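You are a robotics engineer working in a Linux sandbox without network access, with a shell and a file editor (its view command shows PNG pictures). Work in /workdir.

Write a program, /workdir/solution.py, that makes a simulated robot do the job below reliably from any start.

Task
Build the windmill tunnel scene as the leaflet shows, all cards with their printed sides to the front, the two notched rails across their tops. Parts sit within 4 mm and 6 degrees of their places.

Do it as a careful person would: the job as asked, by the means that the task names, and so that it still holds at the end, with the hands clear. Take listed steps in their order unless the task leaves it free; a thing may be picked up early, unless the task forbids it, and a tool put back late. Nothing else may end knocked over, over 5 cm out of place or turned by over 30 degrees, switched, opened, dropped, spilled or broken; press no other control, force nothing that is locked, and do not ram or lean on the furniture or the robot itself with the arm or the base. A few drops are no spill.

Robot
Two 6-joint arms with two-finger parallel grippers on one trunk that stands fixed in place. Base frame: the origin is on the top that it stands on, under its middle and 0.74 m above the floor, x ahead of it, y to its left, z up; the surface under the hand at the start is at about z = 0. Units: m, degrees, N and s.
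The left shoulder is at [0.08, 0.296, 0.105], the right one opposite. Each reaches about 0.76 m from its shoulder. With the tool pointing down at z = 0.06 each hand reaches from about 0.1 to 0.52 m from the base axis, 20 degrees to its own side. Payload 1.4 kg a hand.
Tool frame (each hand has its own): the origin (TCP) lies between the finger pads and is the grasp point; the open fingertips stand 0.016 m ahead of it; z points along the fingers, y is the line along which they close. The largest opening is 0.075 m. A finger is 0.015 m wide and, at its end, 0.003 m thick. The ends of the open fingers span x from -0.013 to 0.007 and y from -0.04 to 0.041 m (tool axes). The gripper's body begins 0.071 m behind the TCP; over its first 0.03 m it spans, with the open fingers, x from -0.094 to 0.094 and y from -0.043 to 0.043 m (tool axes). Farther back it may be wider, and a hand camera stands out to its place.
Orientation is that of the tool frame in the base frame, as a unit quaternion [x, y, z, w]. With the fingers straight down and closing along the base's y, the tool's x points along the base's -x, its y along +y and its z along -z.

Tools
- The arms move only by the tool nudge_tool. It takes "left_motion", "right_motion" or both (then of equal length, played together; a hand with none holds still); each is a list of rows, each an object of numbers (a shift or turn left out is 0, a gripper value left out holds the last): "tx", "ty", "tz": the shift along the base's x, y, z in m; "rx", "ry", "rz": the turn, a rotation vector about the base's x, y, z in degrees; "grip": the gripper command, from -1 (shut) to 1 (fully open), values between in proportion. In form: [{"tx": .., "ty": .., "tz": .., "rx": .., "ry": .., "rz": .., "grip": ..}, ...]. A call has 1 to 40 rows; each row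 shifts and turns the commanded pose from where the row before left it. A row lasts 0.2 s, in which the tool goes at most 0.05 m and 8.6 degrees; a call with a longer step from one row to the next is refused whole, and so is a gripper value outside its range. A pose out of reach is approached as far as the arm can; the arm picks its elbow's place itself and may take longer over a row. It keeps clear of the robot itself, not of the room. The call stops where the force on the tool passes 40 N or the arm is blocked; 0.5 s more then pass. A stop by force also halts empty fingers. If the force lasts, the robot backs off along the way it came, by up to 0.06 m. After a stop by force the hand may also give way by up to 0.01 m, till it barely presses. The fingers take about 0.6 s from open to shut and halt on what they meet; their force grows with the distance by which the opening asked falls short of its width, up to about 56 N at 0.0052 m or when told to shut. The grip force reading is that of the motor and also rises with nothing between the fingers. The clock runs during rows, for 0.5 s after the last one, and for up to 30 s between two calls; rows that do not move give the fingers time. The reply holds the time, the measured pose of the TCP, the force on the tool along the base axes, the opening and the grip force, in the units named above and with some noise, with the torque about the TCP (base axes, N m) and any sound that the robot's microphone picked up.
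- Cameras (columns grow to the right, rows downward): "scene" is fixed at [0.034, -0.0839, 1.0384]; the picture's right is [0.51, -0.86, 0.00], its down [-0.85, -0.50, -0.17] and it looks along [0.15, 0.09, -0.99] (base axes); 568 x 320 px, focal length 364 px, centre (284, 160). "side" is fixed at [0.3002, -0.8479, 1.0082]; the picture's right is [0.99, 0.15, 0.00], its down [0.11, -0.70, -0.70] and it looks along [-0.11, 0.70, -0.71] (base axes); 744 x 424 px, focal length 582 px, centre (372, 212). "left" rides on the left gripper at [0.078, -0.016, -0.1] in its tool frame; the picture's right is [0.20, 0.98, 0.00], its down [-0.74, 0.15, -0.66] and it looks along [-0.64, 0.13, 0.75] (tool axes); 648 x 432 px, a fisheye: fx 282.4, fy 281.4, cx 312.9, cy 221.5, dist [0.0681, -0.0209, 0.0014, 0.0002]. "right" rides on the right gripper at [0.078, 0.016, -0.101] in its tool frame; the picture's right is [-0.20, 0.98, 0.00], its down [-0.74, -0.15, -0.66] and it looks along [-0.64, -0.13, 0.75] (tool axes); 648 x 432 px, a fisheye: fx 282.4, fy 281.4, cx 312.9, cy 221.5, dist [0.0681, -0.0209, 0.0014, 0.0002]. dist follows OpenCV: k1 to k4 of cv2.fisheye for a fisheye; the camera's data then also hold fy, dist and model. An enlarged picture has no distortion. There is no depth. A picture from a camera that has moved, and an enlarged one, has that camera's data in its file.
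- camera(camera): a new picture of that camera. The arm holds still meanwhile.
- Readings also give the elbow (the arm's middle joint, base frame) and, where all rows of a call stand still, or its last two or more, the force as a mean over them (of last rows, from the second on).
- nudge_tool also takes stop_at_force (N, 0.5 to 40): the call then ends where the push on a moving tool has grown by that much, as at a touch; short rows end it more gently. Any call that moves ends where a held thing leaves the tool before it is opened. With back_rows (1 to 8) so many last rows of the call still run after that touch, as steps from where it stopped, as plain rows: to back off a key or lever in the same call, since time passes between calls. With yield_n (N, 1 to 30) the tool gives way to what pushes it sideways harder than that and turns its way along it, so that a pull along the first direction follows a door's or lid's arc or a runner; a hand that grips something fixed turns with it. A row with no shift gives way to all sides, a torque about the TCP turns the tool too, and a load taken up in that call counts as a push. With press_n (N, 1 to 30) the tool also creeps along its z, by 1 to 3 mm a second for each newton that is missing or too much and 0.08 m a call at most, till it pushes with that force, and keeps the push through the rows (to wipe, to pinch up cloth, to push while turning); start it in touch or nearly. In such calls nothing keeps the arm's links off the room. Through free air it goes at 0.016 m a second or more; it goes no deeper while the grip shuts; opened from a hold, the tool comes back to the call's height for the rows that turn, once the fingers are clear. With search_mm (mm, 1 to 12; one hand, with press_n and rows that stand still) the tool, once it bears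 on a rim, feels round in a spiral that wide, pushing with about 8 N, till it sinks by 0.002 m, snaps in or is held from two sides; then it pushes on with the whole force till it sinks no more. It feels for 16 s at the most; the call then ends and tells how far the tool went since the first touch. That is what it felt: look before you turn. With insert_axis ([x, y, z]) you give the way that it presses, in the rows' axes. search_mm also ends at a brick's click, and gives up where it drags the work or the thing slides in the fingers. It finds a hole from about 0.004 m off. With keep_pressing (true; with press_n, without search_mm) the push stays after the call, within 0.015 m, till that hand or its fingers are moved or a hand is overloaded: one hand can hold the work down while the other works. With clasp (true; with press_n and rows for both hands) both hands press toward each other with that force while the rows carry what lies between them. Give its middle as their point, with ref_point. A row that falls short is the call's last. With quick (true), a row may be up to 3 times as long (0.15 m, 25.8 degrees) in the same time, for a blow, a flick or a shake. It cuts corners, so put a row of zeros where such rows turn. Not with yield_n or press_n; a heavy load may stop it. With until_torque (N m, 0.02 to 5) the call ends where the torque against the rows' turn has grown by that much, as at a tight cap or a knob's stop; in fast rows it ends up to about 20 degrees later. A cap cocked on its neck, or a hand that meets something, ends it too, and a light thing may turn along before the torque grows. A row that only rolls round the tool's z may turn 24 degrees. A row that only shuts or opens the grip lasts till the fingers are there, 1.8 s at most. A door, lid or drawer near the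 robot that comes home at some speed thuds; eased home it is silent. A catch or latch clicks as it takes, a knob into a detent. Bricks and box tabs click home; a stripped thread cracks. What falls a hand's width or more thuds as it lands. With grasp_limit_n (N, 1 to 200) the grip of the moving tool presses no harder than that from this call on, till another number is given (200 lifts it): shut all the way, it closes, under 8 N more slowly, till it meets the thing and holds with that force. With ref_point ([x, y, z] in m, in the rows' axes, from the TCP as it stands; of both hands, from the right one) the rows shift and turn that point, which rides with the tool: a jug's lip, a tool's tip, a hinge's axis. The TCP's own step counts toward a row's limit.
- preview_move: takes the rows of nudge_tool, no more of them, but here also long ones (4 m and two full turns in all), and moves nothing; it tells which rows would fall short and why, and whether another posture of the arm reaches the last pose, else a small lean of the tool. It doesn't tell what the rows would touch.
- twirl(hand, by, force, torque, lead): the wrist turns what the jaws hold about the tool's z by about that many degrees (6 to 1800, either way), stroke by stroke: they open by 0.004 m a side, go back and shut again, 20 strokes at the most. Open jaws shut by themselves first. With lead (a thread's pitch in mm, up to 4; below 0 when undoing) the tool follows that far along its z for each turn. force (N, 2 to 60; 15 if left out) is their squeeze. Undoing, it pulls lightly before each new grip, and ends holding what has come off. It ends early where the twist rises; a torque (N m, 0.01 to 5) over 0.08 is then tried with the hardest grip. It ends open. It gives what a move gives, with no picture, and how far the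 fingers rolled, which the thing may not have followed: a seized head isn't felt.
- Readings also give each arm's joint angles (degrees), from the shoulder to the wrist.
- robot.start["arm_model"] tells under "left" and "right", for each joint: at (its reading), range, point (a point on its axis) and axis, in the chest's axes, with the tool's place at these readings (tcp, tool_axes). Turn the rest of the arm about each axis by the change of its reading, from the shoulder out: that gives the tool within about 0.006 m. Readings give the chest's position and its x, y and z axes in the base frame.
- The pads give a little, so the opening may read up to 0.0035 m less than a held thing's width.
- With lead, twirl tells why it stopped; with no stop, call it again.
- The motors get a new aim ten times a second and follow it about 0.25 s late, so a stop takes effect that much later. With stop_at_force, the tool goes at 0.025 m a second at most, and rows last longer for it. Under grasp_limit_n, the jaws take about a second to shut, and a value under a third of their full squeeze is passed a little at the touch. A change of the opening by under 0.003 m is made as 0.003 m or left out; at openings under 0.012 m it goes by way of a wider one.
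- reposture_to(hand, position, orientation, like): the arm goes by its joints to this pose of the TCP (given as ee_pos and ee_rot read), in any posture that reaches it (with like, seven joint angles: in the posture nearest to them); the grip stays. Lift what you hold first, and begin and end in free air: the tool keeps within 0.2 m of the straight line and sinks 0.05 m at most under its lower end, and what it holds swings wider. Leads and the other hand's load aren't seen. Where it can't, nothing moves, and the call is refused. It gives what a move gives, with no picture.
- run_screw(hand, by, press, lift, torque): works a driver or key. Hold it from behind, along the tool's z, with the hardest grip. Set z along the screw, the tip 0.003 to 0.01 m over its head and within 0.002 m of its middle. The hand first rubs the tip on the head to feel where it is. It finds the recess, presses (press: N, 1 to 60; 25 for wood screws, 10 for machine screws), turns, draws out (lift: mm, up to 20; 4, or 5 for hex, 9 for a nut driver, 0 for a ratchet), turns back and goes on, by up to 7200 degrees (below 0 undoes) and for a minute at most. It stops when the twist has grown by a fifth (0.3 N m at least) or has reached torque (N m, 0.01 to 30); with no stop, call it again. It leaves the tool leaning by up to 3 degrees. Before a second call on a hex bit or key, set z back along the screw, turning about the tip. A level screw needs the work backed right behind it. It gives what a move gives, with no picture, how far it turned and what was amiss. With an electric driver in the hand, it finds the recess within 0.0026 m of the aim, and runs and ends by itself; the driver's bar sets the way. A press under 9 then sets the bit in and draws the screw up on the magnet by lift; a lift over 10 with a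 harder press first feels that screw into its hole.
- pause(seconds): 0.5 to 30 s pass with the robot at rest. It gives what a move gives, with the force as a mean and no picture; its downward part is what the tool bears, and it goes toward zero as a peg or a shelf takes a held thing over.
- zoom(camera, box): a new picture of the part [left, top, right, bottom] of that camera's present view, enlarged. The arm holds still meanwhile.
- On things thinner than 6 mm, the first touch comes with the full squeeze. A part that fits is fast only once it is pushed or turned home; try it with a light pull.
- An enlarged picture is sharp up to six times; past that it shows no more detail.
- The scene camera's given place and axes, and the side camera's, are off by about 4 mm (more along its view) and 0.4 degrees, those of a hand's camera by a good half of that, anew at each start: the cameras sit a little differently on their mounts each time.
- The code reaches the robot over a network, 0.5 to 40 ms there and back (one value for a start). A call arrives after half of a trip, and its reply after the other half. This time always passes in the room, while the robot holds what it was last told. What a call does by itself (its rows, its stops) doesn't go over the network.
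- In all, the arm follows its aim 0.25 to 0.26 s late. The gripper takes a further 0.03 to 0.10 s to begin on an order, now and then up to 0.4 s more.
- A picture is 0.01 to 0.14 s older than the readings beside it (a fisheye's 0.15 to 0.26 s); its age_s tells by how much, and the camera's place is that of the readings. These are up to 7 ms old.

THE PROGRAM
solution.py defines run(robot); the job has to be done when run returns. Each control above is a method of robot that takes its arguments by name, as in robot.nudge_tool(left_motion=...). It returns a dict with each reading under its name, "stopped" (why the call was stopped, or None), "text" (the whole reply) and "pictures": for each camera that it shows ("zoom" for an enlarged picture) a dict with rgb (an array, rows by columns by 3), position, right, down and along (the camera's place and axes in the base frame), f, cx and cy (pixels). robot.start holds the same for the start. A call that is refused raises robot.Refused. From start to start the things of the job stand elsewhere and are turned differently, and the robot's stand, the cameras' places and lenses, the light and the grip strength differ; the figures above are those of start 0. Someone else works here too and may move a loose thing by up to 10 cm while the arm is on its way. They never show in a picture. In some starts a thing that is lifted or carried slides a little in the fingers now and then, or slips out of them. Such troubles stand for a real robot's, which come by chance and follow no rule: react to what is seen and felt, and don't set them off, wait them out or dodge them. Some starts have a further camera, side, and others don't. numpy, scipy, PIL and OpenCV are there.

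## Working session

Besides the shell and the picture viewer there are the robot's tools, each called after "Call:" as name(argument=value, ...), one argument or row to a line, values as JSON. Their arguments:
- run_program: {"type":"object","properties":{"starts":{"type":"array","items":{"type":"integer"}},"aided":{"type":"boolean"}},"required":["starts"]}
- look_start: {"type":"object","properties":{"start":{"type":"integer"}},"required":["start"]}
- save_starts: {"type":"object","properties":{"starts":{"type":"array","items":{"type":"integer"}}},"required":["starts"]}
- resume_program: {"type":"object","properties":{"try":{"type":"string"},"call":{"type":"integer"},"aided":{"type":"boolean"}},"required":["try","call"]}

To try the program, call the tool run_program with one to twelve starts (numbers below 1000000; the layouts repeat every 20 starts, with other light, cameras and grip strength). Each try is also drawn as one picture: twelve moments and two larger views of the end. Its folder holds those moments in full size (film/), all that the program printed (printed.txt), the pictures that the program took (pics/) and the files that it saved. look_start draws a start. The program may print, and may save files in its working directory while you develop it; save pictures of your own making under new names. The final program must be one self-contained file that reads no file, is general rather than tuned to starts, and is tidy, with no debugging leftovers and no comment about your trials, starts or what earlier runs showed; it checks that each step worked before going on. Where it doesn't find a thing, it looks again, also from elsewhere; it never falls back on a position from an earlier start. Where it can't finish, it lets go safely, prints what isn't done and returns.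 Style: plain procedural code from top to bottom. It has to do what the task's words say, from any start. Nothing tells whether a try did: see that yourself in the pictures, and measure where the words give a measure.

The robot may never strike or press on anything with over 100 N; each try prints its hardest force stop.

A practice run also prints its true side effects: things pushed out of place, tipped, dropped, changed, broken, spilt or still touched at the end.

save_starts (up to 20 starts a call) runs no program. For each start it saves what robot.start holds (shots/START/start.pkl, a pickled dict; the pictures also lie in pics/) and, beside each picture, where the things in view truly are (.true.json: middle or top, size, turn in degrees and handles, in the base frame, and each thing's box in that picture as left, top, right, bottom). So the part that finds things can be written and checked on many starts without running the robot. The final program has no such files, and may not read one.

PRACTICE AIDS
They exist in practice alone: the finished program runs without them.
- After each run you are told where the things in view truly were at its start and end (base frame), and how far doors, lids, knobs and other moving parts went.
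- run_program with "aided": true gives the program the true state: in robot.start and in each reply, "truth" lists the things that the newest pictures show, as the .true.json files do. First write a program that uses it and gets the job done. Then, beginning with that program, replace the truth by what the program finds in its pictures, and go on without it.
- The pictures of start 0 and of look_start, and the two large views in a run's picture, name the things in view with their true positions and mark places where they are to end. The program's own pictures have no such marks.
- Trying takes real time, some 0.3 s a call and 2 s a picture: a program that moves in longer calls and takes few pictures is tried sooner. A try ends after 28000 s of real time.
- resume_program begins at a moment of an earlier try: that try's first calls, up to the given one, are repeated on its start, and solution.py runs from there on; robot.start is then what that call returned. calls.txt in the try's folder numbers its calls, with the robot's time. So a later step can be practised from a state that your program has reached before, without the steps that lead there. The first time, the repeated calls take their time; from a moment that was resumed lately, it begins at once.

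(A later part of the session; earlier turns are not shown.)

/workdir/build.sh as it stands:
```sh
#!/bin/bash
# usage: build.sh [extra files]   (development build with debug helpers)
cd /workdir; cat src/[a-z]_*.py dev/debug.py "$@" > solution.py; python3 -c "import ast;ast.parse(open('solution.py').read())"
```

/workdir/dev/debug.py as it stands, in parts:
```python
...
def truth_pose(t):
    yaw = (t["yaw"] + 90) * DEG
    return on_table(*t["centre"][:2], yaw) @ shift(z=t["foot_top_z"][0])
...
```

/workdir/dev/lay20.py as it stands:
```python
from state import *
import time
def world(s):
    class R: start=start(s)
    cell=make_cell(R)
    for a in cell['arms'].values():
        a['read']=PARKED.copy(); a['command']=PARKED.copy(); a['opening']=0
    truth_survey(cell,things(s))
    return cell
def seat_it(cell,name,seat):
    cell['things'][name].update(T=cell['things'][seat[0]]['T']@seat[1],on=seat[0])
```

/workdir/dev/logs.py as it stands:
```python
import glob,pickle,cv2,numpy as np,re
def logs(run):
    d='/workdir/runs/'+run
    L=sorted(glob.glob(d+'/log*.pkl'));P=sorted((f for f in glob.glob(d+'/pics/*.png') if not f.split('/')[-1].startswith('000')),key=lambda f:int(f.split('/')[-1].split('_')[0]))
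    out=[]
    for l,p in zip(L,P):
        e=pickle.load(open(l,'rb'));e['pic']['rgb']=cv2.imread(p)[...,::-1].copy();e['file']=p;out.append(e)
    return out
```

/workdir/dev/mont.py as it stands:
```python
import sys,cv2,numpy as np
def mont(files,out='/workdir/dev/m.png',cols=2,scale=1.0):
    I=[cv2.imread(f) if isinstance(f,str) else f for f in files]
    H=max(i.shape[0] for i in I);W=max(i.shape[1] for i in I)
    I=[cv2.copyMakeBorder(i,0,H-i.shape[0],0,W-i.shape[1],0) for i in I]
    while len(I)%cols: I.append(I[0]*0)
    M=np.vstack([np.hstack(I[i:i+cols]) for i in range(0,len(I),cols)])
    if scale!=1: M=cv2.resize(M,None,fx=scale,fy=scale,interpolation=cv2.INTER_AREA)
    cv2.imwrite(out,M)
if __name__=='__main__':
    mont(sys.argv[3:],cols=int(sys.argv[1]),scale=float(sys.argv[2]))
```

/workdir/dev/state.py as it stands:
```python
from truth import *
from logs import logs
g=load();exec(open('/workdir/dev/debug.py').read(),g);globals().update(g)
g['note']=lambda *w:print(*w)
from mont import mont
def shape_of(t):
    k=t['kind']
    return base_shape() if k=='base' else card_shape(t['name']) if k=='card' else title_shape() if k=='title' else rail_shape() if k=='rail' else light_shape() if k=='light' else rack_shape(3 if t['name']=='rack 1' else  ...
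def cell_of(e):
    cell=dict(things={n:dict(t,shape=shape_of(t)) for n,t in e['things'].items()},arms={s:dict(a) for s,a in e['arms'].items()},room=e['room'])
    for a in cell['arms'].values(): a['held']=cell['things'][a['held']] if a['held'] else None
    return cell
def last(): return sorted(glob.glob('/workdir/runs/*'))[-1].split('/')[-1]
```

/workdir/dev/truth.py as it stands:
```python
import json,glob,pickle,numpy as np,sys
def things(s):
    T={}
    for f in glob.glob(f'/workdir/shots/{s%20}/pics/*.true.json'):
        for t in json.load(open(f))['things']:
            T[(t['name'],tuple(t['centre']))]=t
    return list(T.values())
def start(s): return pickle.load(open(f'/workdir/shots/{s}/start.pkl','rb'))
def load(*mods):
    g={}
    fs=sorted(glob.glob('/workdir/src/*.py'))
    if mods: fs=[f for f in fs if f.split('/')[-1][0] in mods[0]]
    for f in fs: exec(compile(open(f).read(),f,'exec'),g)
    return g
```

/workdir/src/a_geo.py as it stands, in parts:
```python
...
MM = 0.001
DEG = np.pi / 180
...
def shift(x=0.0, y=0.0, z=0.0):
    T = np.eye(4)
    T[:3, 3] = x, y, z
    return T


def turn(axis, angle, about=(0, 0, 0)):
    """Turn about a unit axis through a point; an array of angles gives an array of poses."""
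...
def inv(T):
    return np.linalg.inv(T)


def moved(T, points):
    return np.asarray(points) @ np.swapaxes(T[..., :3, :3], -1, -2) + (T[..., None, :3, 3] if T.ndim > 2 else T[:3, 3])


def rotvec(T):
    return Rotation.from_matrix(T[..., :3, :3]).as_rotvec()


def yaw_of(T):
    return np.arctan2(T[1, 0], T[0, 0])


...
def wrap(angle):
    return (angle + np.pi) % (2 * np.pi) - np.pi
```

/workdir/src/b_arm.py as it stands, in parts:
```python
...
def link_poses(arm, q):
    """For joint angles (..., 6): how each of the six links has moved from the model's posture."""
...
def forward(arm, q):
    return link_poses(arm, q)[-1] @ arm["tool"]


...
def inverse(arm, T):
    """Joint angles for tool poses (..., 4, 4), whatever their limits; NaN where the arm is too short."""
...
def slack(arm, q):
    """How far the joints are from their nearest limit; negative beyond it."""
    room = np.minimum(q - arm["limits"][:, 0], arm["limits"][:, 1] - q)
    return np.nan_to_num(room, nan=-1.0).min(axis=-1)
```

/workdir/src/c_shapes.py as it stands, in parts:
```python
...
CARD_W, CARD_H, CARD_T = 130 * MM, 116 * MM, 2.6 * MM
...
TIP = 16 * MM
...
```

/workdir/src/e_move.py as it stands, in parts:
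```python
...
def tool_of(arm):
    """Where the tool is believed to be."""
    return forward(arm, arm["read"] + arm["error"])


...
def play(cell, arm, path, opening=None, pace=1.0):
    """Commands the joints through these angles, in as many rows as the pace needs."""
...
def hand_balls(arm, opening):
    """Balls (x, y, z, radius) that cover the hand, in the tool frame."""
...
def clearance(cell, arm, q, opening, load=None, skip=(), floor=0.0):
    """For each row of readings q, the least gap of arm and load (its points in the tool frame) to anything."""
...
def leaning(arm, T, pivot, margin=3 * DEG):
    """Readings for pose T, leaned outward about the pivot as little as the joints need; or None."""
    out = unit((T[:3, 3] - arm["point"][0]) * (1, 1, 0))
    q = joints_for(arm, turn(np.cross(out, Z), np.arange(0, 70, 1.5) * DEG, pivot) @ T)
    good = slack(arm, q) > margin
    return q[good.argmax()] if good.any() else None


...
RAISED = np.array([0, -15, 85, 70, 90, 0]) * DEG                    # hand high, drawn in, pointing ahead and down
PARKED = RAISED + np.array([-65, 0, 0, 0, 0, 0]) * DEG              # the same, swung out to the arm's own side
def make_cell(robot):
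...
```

View /workdir/dev/m.png

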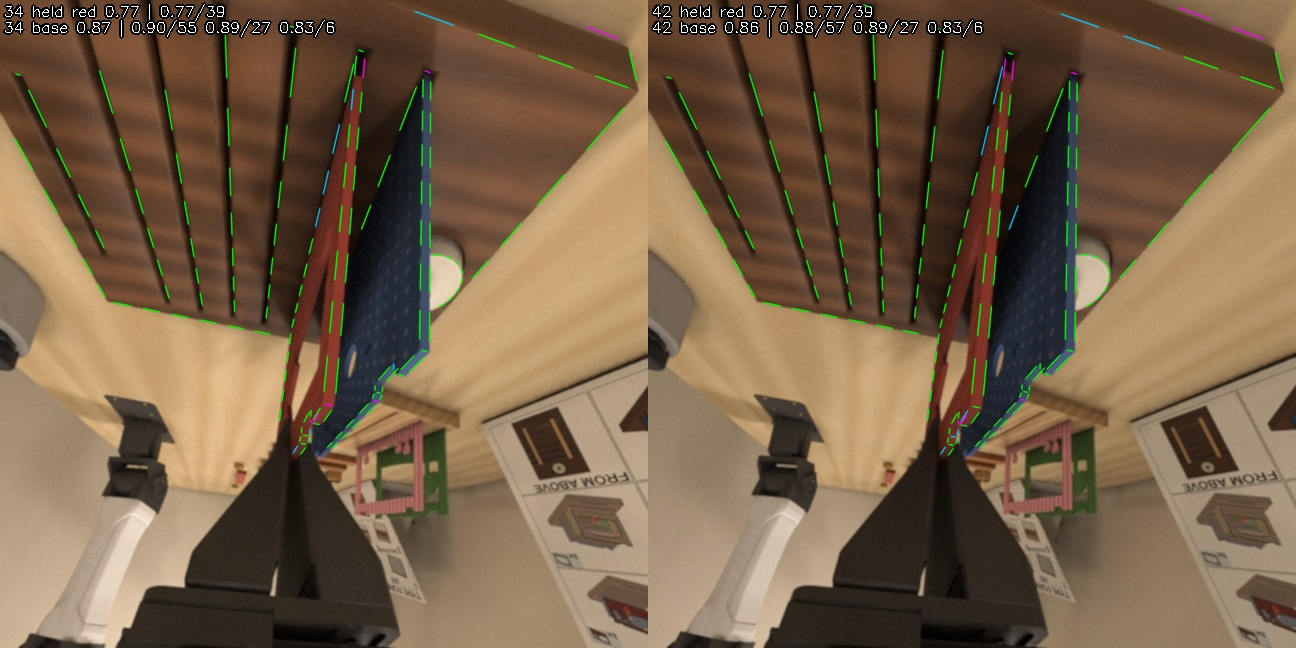

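```bash
cd /workdir/dev && cat > t15.py <<'E'
from state import *
import sys
np.set_printoptions(precision=2)
L=logs(sys.argv[1])
for i,e in enumerate(L[:-1]):
    if e['tag']!='hand' or i+1<int(sys.argv[2]) or i+1>int(sys.argv[3]): continue
    a=e['arms'][e['side']];b=L[i+1]['arms'][e['side']]
    if not a['held'] or a['held']=='light':continue
    H=b['in_hand'];n=H[:3,0]*np.sign(H[1,0])
    T=forward(a,a['read']+a['error'])@H
    tr=[t for t in e['truth'] if t['name'].startswith(a['held'])]
    tb=[t for t in e['truth'] if t['name'].startswith('slotted')]
    s=''
    if tr and tb:
        B=L[i+1]['things']['base']['T'];Bt=truth_pose(tb[0])
        s='true-est %s yaw true %d-%d est %.1f'%((moved(inv(Bt),tr[0]['centre'])-moved(inv(B)@T,[0,0,CARD_H/2]))*1000,tr[0]['yaw'],tb[0]['yaw'],wrap(yaw_of(T)-yaw_of(B))/DEG)
    print(i+1,e['side'][0],a['held'],'normal',n[[0,2]]/DEG,'off %.2f'%((moved(inv(H),TIP/2*Z)[0])*np.sign(H[1,0])*-1000),s)
E
python3 t15.py 013_start3 18 44; python3 t15.py 013_start0 18 49
```

```text
20 l blue normal [ 0.39 -0.07] off -0.56 true-est [ 0.98 -1.78  0.69] yaw true -96--87 est -8.2
21 l blue normal [0.36 0.12] off -0.67 true-est [-0.21 -1.01 -0.78] yaw true -87--87 est -0.2
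22 l blue normal [0.39 0.08] off -0.64 true-est [-0.23 -1.21 -0.66] yaw true -87--87 est 0.1
25 l red normal [ 0.37 -0.12] off -0.54 true-est [-0.32 -0.23 -2.07] yaw true -99--87 est -12.3
26 l red normal [ 0.36 -0.15] off -0.40 true-est [-0.41 -1.07 -0.83] yaw true -87--87 est -0.4
27 l red normal [ 0.57 -0.12] off -0.39 true-est [-0.05 -2.1   0.25] yaw true -87--87 est 0.3
28 l red normal [ 0.62 -0.31] off -0.87 true-est [ 0.7  -5.45 -1.35] yaw true -87--87 est 0.2
29 l red normal [ 0.64 -0.27] off -0.75 true-est [ 0.12 -4.18 -1.89] yaw true -87--87 est -0.1
30 l red normal [ 0.64 -0.06] off -0.94 true-est [ 0.26 -4.61 -1.64] yaw true -88--87 est -0.3
31 l red normal [ 0.71 -0.2 ] off -0.72 true-est [-0.38 -4.39 -1.39] yaw true -87--87 est 0.4
32 l red normal [ 0.68 -0.21] off -0.70 true-est [-0.31 -3.46 -1.92] yaw true -87--87 est 0.0
33 l red normal [ 0.69 -0.19] off -0.95 true-est [-0.45 -4.32 -1.49] yaw true -88--87 est -0.4
34 l red normal [ 0.83 -0.28] off -0.91 true-est [ 0.43 -4.59 -1.31] yaw true -87--87 est 0.1
35 l red normal [ 0.96 -0.1 ] off -0.81 true-est [ 0.64 -4.43 -2.06] yaw true -88--87 est 0.0
36 l red normal [ 0.67 -0.24] off -0.90 true-est [ 0.26 -3.74 -2.1 ] yaw true -88--87 est -0.4
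37 l red normal [ 0.62 -0.31] off -0.81 true-est [ 0.41 -3.01 -1.8 ] yaw true -87--87 est 0.0
38 l red normal [ 0.68 -0.25] off -0.71 true-est [ 0.31 -3.01 -1.9 ] yaw true -87--87 est 0.1
39 l red normal [ 0.45 -0.52] off -0.87 true-est [ 0.   -2.55 -1.7 ] yaw true -87--87 est 0.2
40 l red normal [ 0.51 -0.39] off -0.83 true-est [-0.29 -3.23 -2.09] yaw true -88--87 est -0.3
41 l red normal [ 0.53 -0.33] off -0.80 true-est [ 0.31 -2.53 -1.67] yaw true -87--87 est 0.2
42 l red normal [ 0.64 -0.35] off -0.88 true-est [ 0.36 -4.05 -2.23] yaw true -88--87 est -0.2
43 l red normal [ 0.68 -0.13] off -0.76 true-est [ 0.24 -3.94 -1.48] yaw true -87--87 est 0.1
44 l red normal [ 0.54 -0.29] off -0.87 true-est [-0.38 -3.38 -1.32] yaw true -88--87 est -0.2
20 l blue normal [0.21 0.08] off 0.12 true-est [0.5  0.58 0.8 ] yaw true -67--89 est 21.7
21 l blue normal [0.38 0.11] off 0.36 true-est [-0.77 -0.17 -0.72] yaw true -89--89 est 0.3
22 l blue normal [0.19 0.08] off 0.08 true-est [-0.93 -0.2  -0.22] yaw true -89--89 est -0.1
25 l red normal [0.24 0.12] off -0.03 true-est [-0.97  1.21 -4.52] yaw true -55--89 est 33.6
26 l red normal [0.23 0.14] off 0.10 true-est [-0.18 -0.43 -0.95] yaw true -89--89 est -0.0
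27 l red normal [0.17 0.1 ] off 0.10 true-est [-0.51 -1.12 -1.11] yaw true -89--89 est -0.1
30 l green normal [0.16 0.09] off 0.15 true-est [-0.42  1.09 -0.92] yaw true -55--89 est 33.4
31 l green normal [0.19 0.15] off 0.24 true-est [-0.67  0.35 -0.78] yaw true -89--89 est -0.1
32 l green normal [0.17 0.13] off 0.24 true-est [-1.52  0.48 -0.41] yaw true -89--89 est 0.2
35 l yellow normal [0.2  0.13] off -0.01 true-est [-0.02 -2.67 -2.44] yaw true -67--89 est 22.4
36 l yellow normal [0.21 0.11] off 0.01 true-est [-0.34 -0.34 -1.11] yaw true -89--89 est -0.1
37 l yellow normal [0.26 0.12] off 0.07 true-est [-0.69 -0.35 -2.88] yaw true -89--89 est 0.0
40 l pink normal [0.18 0.14] off 0.05 true-est [-1.96  0.15 -1.93] yaw true -56--89 est 33.6
41 l pink normal [0.22 0.19] off 0.07 true-est [-1.31 -0.89 -1.52] yaw true -89--89 est 0.1
42 l pink normal [0.24 0.21] off 0.10 true-est [-0.49 -0.72 -0.93] yaw true -89--89 est 0.0
45 l cream normal [0.1  0.13] off -0.01 true-est [-0.66 -2.15 -1.99] yaw true -67--89 est 21.9
46 l cream normal [0.14 0.11] off 0.05 true-est [-0.58 -0.27 -0.54] yaw true -89--89 est -0.2
47 l cream normal [0.18 0.12] off 0.08 true-est [ 1.17 -1.35  0.58] yaw true -89--89 est -0.1
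48 l cream normal [0.03 0.16] off -0.06 true-est [ 0.06 -0.42 -0.64] yaw true -89--89 est -0.2
```

```bash
cd /workdir/dev && grep -E "^\[(27|28|29)\]" ../runs/013_start3/notes.txt | cut -c1-120; python3 - <<'E'
from state import *
L=logs('013_start3')
for i in range(24,34):
    e=L[i];a=e['arms']['left'];b=L[i+1]['arms']['left']
    tool=forward(a,a['read']+a['error'])
    t=[t for t in e['truth'] if t['name'].startswith('red')][0]
    print(i+1,moved(inv(tool),t['centre'])*1000,moved(b['in_hand'],[0,0,.058])*1000,'%.1f'%(np.arctan2(b['in_hand'][0,2],-b['in_hand'][2,2])/DEG),t['tilt'],t['foot_top_z'])
mont(['../runs/013_start3/fit027.jpg','../runs/013_start3/fit028.jpg'],cols=2)
E
```

```text
[27]   held 0.80 wide 0.81 apart 0.2
[27]   look [[0.3, 2.6, 18.0], [-0.5, 2.6, 19.5]]
[28]   held 0.73 wide 0.79 apart 4.6
[28]   look [[-0.4, 3.5, 21.1], [-0.9, 3.5, 21.6]]
[29]   held 0.79 wide 0.79 apart 0.4
[29]   look [[0.6, -0.3, 21.2], [0.8, -0.3, 20.6]]
[29]   left 14.9
25 [24.8 -9.4 51.3] [23.1 -0.6 46.9] -35.0 0 [0.025, 0.142]
26 [24.1 -7.6 46.9] [22.7 -0.4 47.3] -35.0 0 [0.038, 0.154]
27 [24.8 -7.4 46.5] [23.9 -0.5 46.5] -35.6 0 [0.027, 0.143]
28 [24.1 -7.5 46.9] [25.2 -0.9 44.3] -35.5 0 [0.028, 0.144]
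29 [24.7 -7.4 47.2] [24.9 -0.9 44.6] -35.5 0 [0.027, 0.144]
30 [25.3 -7.5 47. ] [25.2 -1.2 44.4] -35.6 1 [0.026, 0.143]
31 [24.1 -8.6 46.7] [25.1 -0.9 44.6] -35.6 1 [0.027, 0.145]
32 [25.3 -6.8 46.2] [24.9 -0.9 44.7] -35.5 1 [0.027, 0.144]
33 [24.4 -7.5 46.5] [25.7 -1.1 44. ] -35.7 0 [0.027, 0.143]
34 [24.6 -7.6 46.2] [26.  -1.1 43.6] -35.8 0 [0.025, 0.142]
```

View /workdir/dev/m.png

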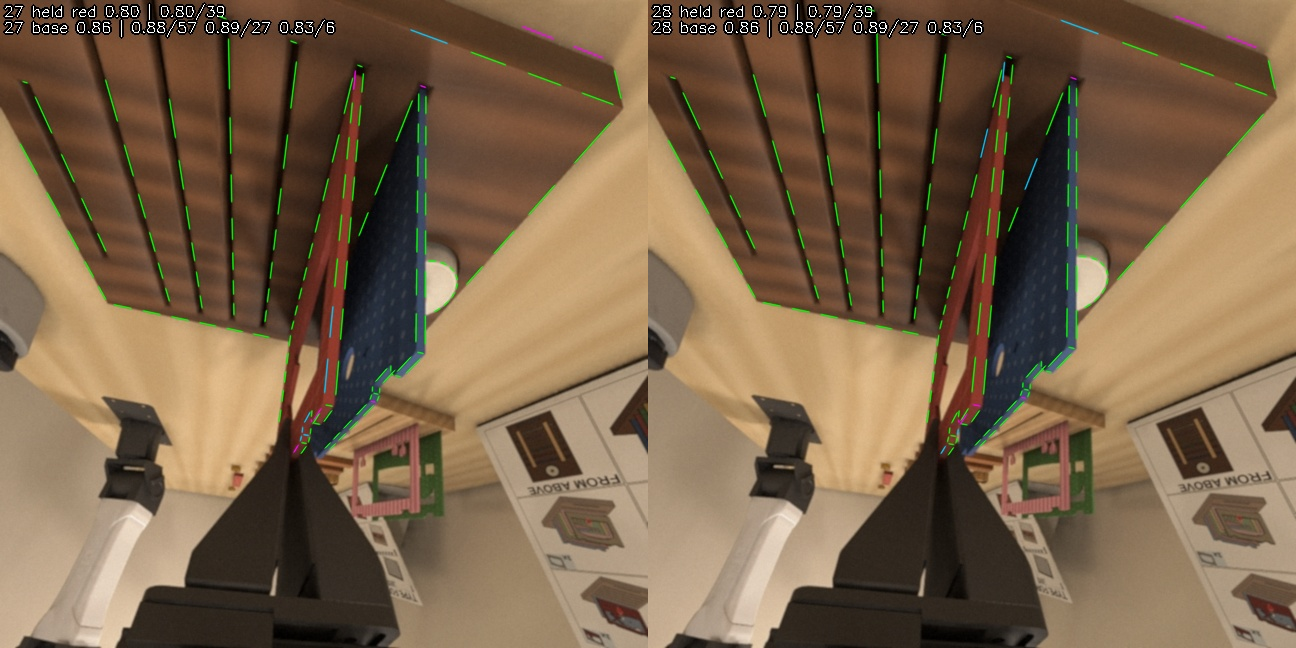

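```bash
cd /workdir
cat > dev/x_prev.py <<'E'

def run(robot):
    cell = make_cell(robot)
    for arm in cell["arms"].values():
        T = tool_of(arm)
        up = [leaning(arm, shift(z=s) @ T, moved(T, TIP * Z) + s * Z) for s in (0.02, 0.04, 0.06)]
        play(cell, arm, up + [np.r_[up[-1][0], RAISED[1:]], PARKED])
    arm = cell["arms"]["left"]
    q0 = inverse(arm, shift(0.3, 0.15, 0.1) @ turn(Y, np.pi))
    play(cell, arm, [RAISED, np.r_[q0[0], RAISED[1:]], q0 + np.array([0, 0, -10, 0, 0, 0]) * DEG], 0.02)
    rng = np.random.default_rng(0); out = []
    while len(out) < 500:
        T = shift(rng.uniform(0.03, 0.22), rng.uniform(-0.1, 0.4), rng.uniform(0.03, 0.2)) @ turn(Z, rng.uniform(-np.pi, np.pi)) @ turn(Y, np.pi + rng.uniform(-35, 35) * DEG) @ turn(X, rng.uniform(-10, 10) * DEG)
        q = inverse(arm, T)
        if slack(arm, q) < 3 * DEG: continue
        Q = np.linspace(arm["command"], q, 31); P = forward(arm, Q)
        rows = [dict(zip(("tx", "ty", "tz", "rx", "ry", "rz"), np.r_[U[:3, 3] - V[:3, 3], rotvec(U @ inv(V)) / DEG].tolist())) for V, U in zip(P, P[1:])]
        try:
            out.append((Q, robot.preview_move(left_motion=rows)["text"]))
        except robot.Refused as e:
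            out.append((Q, "refused %s" % e))
    pickle.dump(out, open("prev.pkl", "wb"))
E
./build.sh dev/x_prev.py
```

```text
(no output)
```

Call:
run_program(
  starts=[0],
)

```text
start 0: the program ran to its end; ended at 35 s after 503 calls; force stops 0; side effects: none; picture: runs/014_start0/film.png
truly, at the start (base frame, m): slotted base middle [0.353, 0.106, 0.012], turned -89.0 degrees; cream arch card middle [0.392, 0.311, 0.063], turned -67.0 degrees; pink tulip card middle [0.32, -0.136, 0.063], turned -56.0 degrees; yellow fence card middle [0.325, 0.284, 0.063], turned -67.0 degrees; green tree card middle [0.35, -0.116, 0.063], turned -56.0 degrees; red windmill card middle [0.291, -0.157, 0.063], turned -56.0 degrees; blue sky card middle [0.358, 0.298, 0.063], turned -67.0 degrees; white title card middle [0.26, -0.178, 0.023], turned -56.0 degrees; battery tea light middle [0.077, 0.074, 0.018], turned -74.0 degrees; notched top rail middle [0.161, 0.311, 0.012], turned 22.0 degrees; notched top rail middle [0.222, 0.279, 0.012], turned 1.0 degrees; card rack middle [0.36, 0.298, 0.01], turned -67.0 degrees; spacing stick middle [0.31, -0.29, 0.007], turned 0.0 degrees; spacing stick middle [0.31, -0.345, 0.007], turned 0.0 degrees; letter t block middle [0.39, -0.417, 0.012], turned -90.0 degrees; letter d block middle [0.315, -0.417, 0.012], turned -90.0 degrees
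truly, at the end (base frame, m): slotted base middle [0.353, 0.106, 0.012], turned -89.0 degrees; cream arch card middle [0.392, 0.311, 0.063], turned -67.0 degrees; pink tulip card middle [0.32, -0.136, 0.063], turned -56.0 degrees; yellow fence card middle [0.325, 0.284, 0.063], turned -67.0 degrees; green tree card middle [0.35, -0.116, 0.063], turned -56.0 degrees; red windmill card middle [0.291, -0.157, 0.063], turned -56.0 degrees; blue sky card middle [0.358, 0.298, 0.063], turned -67.0 degrees; white title card middle [0.26, -0.178, 0.023], turned -56.0 degrees; battery tea light middle [0.077, 0.074, 0.018], turned -74.0 degrees; notched top rail middle [0.161, 0.311, 0.012], turned 22.0 degrees; notched top rail middle [0.222, 0.279, 0.012], turned 1.0 degrees; card rack middle [0.36, 0.298, 0.01], turned -67.0 degrees; tunnel scene leaflet middle [0.579, 0.09, 0.133], turned -90.0 degrees; thumb nut middle [0.177, -0.48, 0.006], turned 90.0 degrees; red clamp bar middle [0.188, -0.63, 0.005], turned -90.0 degrees; letter e block middle [0.24, -0.485, 0.012], turned -90.0 degrees
```

```bash
cd /workdir/dev && cat > t16.py <<'E'
from lay20 import *
import re,collections
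out=pickle.load(open('../runs/014_start0/prev.pkl','rb'))
print(collections.Counter(w for _,t in out for w in set(re.findall(r'row \d+: ([a-z\' ]+)',t))))
print([t[:400] for _,t in out if 'meet' in t][:2])
cell=world(0);cell['things']={};arm=cell['arms']['left'];cell['room']=cell['room'][:1]
rows=[]
for Q,t in out:
    m=re.findall(r'row (\d+): [^;]*meet',t)
    gap=clearance(cell,arm,Q,.02,floor=-1)
    if m:
        k=int(m[0]);T=forward(arm,Q[k]);rows.append((gap[k]/MM,*(T[:3,3]/MM),*(moved(T,arm['eye'][:3,3])/MM),*(Q[k]/DEG)))
rows=np.array(sorted(rows));print(len(rows));np.set_printoptions(precision=0);print(rows[::len(rows)//25])
ok=[clearance(cell,arm,Q,.02,floor=-1).min() for Q,t in out if 'meet' not in t];print(np.percentile(ok,[0,5,25,50])/MM)
E
python3 t16.py
```

```text
Counter({"the arm would meet the robot's body": 112})
["left hand would fall short: row 26, 27, 28, 29, 30 (row 26: the arm would meet the robot's body; short by 0.01 m and 4.0 degrees; no clear posture reaches the last pose from here)", "left hand would fall short: row 30 (row 30: the arm would meet the robot's body; short by 0.004 m and 1.0 degrees; no clear posture reaches the last pose from here)"]
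112
[[ -79.   62.  -50.   61.  118.  -29.  174.  101.   24.   93.   67.  100.  -72.]
 [ -69.   82.  105.   75.   92.  154.  192.  101.    4.  117.   72.  103.  -28.]
 [ -63.   57.  -18.   48.   10.    4.  164.   85.   37.   79.   82.   86.   29.]
 [ -54.  106.    0.  109.    1.  -17.  179.   83.    4.  103.   69.  108.   86.]
 [ -49.  100.   28.   59.  132.  104.  156.   91.    5.  115.   55.   95.  -42.]
 [ -39.   95.   59.  128.  -11.   33.  193.   86.   -7.  109.   77.  111.   93.]
 [ -15.   98.  112.   70.  134.  162.  182.  103.  -13.  132.   61.  106.  -53.]
 [ -10.  156.  300.   48.  158.  324.  173.   62.  -22.  150.   72.  109.  -48.]
 [  -6.  163.  181.  109.  204.  207.  227.   85.  -54.  145.   73.  108. -110.]
 [  -4.  101.  220.   75.   57.  163.  179.   28.  -41.  143.   80.   86.   68.]
 [  -1.   56.  174.   62.   31.  198.  185.   83.    2.  126.   75.   86.   10.]
 [  -0.  158.  280.   49.  104.  210.  140.   -2.  -39.  147.   66.   92.   43.]
 [   1.  105.  355.  125.   16.  291.  190.  -60.  -55.  133.   84.   78.  -30.]
 [   4.   56.  203.   83.  -33.  269.  146.  100.  -54.  143.   74.  107.   56.]
 [   7.   52.  216.  115.   23.  326.  173.   79.  -60.  138.   77.   82.    3.]
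 [   8.  119.  356.   55.  148.  335.  177.  -81.  -13.  141.   74.   80.   28.]
 [   9.  108.  229.   59.   53.  222.  174.   25.  -26.  143.   72.   81.   24.]
 [  11.   66.  225.   94.   19.  292.  191.   72.  -39.  137.   79.   87.   10.]
 [  12.  163.  320.   77.   93.  321.  183.   -8.  -22.  135.   73.   88.  -16.]
 [  13.   75.  195.   90.   67.  271.  193.   79.  -25.  133.   75.   86.  -10.]
 [  14.  104.  391.   57.  156.  339.  162.  -85.  -30.  143.   69.   87.   39.]
 [  15.   59.  195.  105.   41.  285.  193.   78.  -37.  134.   75.   82.   -1.]
 [  17.   72.  176.   82.   45.  263.  172.   85.  -30.  136.   68.   91.    2.]
 [  19.  193.  314.   65.  112.  279.  157.   -4.  -25.  137.   63.   93.    6.]
 [  21.   70.  417.   55.   70.  362.  170.  -86.   -9.  133.   69.   88.   -6.]
 [  23.  190.  173.   43.  104.  232.  116.   49.  -24.  141.   47.   96.    1.]
 [  24.  179.  390.  100.  104.  315.  170.  -39.  -36.  135.   63.   88.   -1.]
 [  26.  239.  328.   65.  131.  332.  132.  -10.  -29.  140.   50.   84.  -20.]]
[-73. -47.  -8.  26.]
```

```bash
cd /workdir/dev && cat > t17.py <<'E'
from lay20 import *
import re
out=pickle.load(open('../runs/014_start0/prev.pkl','rb'))
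cell=world(0);arm=cell['arms']['left']
balls=hand_balls(arm,.02);cam=balls[-6:-5];rest=np.vstack([balls[:-6],balls[-5:]])
def feats(Q):
    T=forward(arm,Q);P=link_poses(arm,Q);f=[]
    for B in(cam,rest):
        h=moved(T,B[:,:3])
        loc=np.einsum('nij,nkj->nki',inv(P[1])[:,:3,:3],h)+inv(P[1])[:,None,:3,3]-arm['point'][1]
        d=np.linalg.norm(loc-np.clip(loc[...,2:],0,.26)*Z,axis=-1)-B[:,3];k=d.argmin(1)
        f+=[d.min(1),*loc[np.arange(len(Q)),k].T]
        f.append((np.linalg.norm(h-np.array([.06,.3,0])-np.clip(h[...,2:],0,.07)*Z,axis=-1)-B[:,3]).min(1))
    f.append((np.linalg.norm(moved(T,balls[:,:3])[...,:2],axis=-1)-balls[:,3]).min(1))
    return np.array(f).T/MM
bad=[];good=[]
for Q,t in out:
    m=re.findall(r'row (\d+): [^;]*meet',t);F=feats(Q)
    k=int(m[0]) if m else 31
    if m: bad.append(F[k])
    good+=list(F[:k])
bad=np.array(bad);good=np.array(good);np.set_printoptions(precision=0)
b=bad[bad[:,10]>60];print(len(b));print(b[np.argsort(-np.minimum(b[:,0],b[:,5]))][:22])
print('good min',np.percentile(good[:,[0,4,5,9,10]],[0,.1,.5,1],axis=0))
print('mast',np.sort(bad[bad[:,10]<=60][:,10]))
E
python3 t17.py
```

```text
87
[[ 130.   99. -115.   -7.  153.   74.   78.  -11.  -13.  101.  112.]
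 [  90.   63.   92.   79.  147.   71.   62.   35.   -1.  100.  128.]
 [  61.   70.  -43.   94.  142.   92.   93.  -38.   94.  109.   66.]
 [ 113.   66.  116.   46.  146.   57.   60.   19.   -7.   90.  122.]
 [  91.   52.  100.   37.  122.   50.   43.   19.  -19.   83.  351.]
 [  89.   52.  -97.   46.  125.   49.   44.  -10.  -19.   78.  348.]
 [  71.   40.   82.   73.  126.   49.   40.   27.   -8.   76.  350.]
 [  62.   27.  -79.   10.   84.   48.   41.   19.  -14.   79.  163.]
 [  76.   46.  -86.   70.  130.   47.   44.  -12.  -11.   68.  351.]
 [  89.   64.   84.  -32.  109.   45.   51.   -2.    0.   74.  302.]
 [ 137.   90.  130.   39.  168.   44.   40.   -1.  -18.   78.  345.]
 [ 110.   81.   91.  -48.  133.   44.   50.   -4.   -0.   76.  335.]
 [  74.   44.  -84.   76.  132.   43.   41.  -12.   -6.   64.  343.]
 [ 101.   60. -106.   78.  150.   42.   34.  -25.   10.   72.  330.]
 [  62.   36.  -75.   71.  117.   42.   40.   -5.  -13.   67.  207.]
 [  42.   33.   54.  104.  135.   42.   33.   25.    3.   64.  164.]
 [  92.   51. -101.    0.  115.   41.   47.    5.   -5.   75.  173.]
 [  77.   49.   85.    2.  102.   41.   39.  -12.   -7.   73.  150.]
 [  41.   48.  -39.   79.  117.   70.   71.  -35.   77.   93.   99.]
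 [ 104.   51.  114.   35.  131.   41.   46.   10.   -4.   74.  148.]
 [  57.   44.  -64.   89.  122.   41.   34.    5.  -22.   71.  221.]
 [  72.   43.   82.  102.  145.   40.   32.   25.    2.   66.  201.]]
good min [[ 27.  65.  38.  59. -15.]
 [ 32.  84.  46.  72.  -3.]
 [ 40. 103.  56.  84.  10.]
 [ 46. 112.  64.  94.  19.]]
mast [-26. -17. -15. -15. -12. -11. -10.  -8.  -6.  -4.  -2.  -1.   1.   1.   3.   3.   4.   9.  10.  10.  14.  17.  31.  35.  58.]
```

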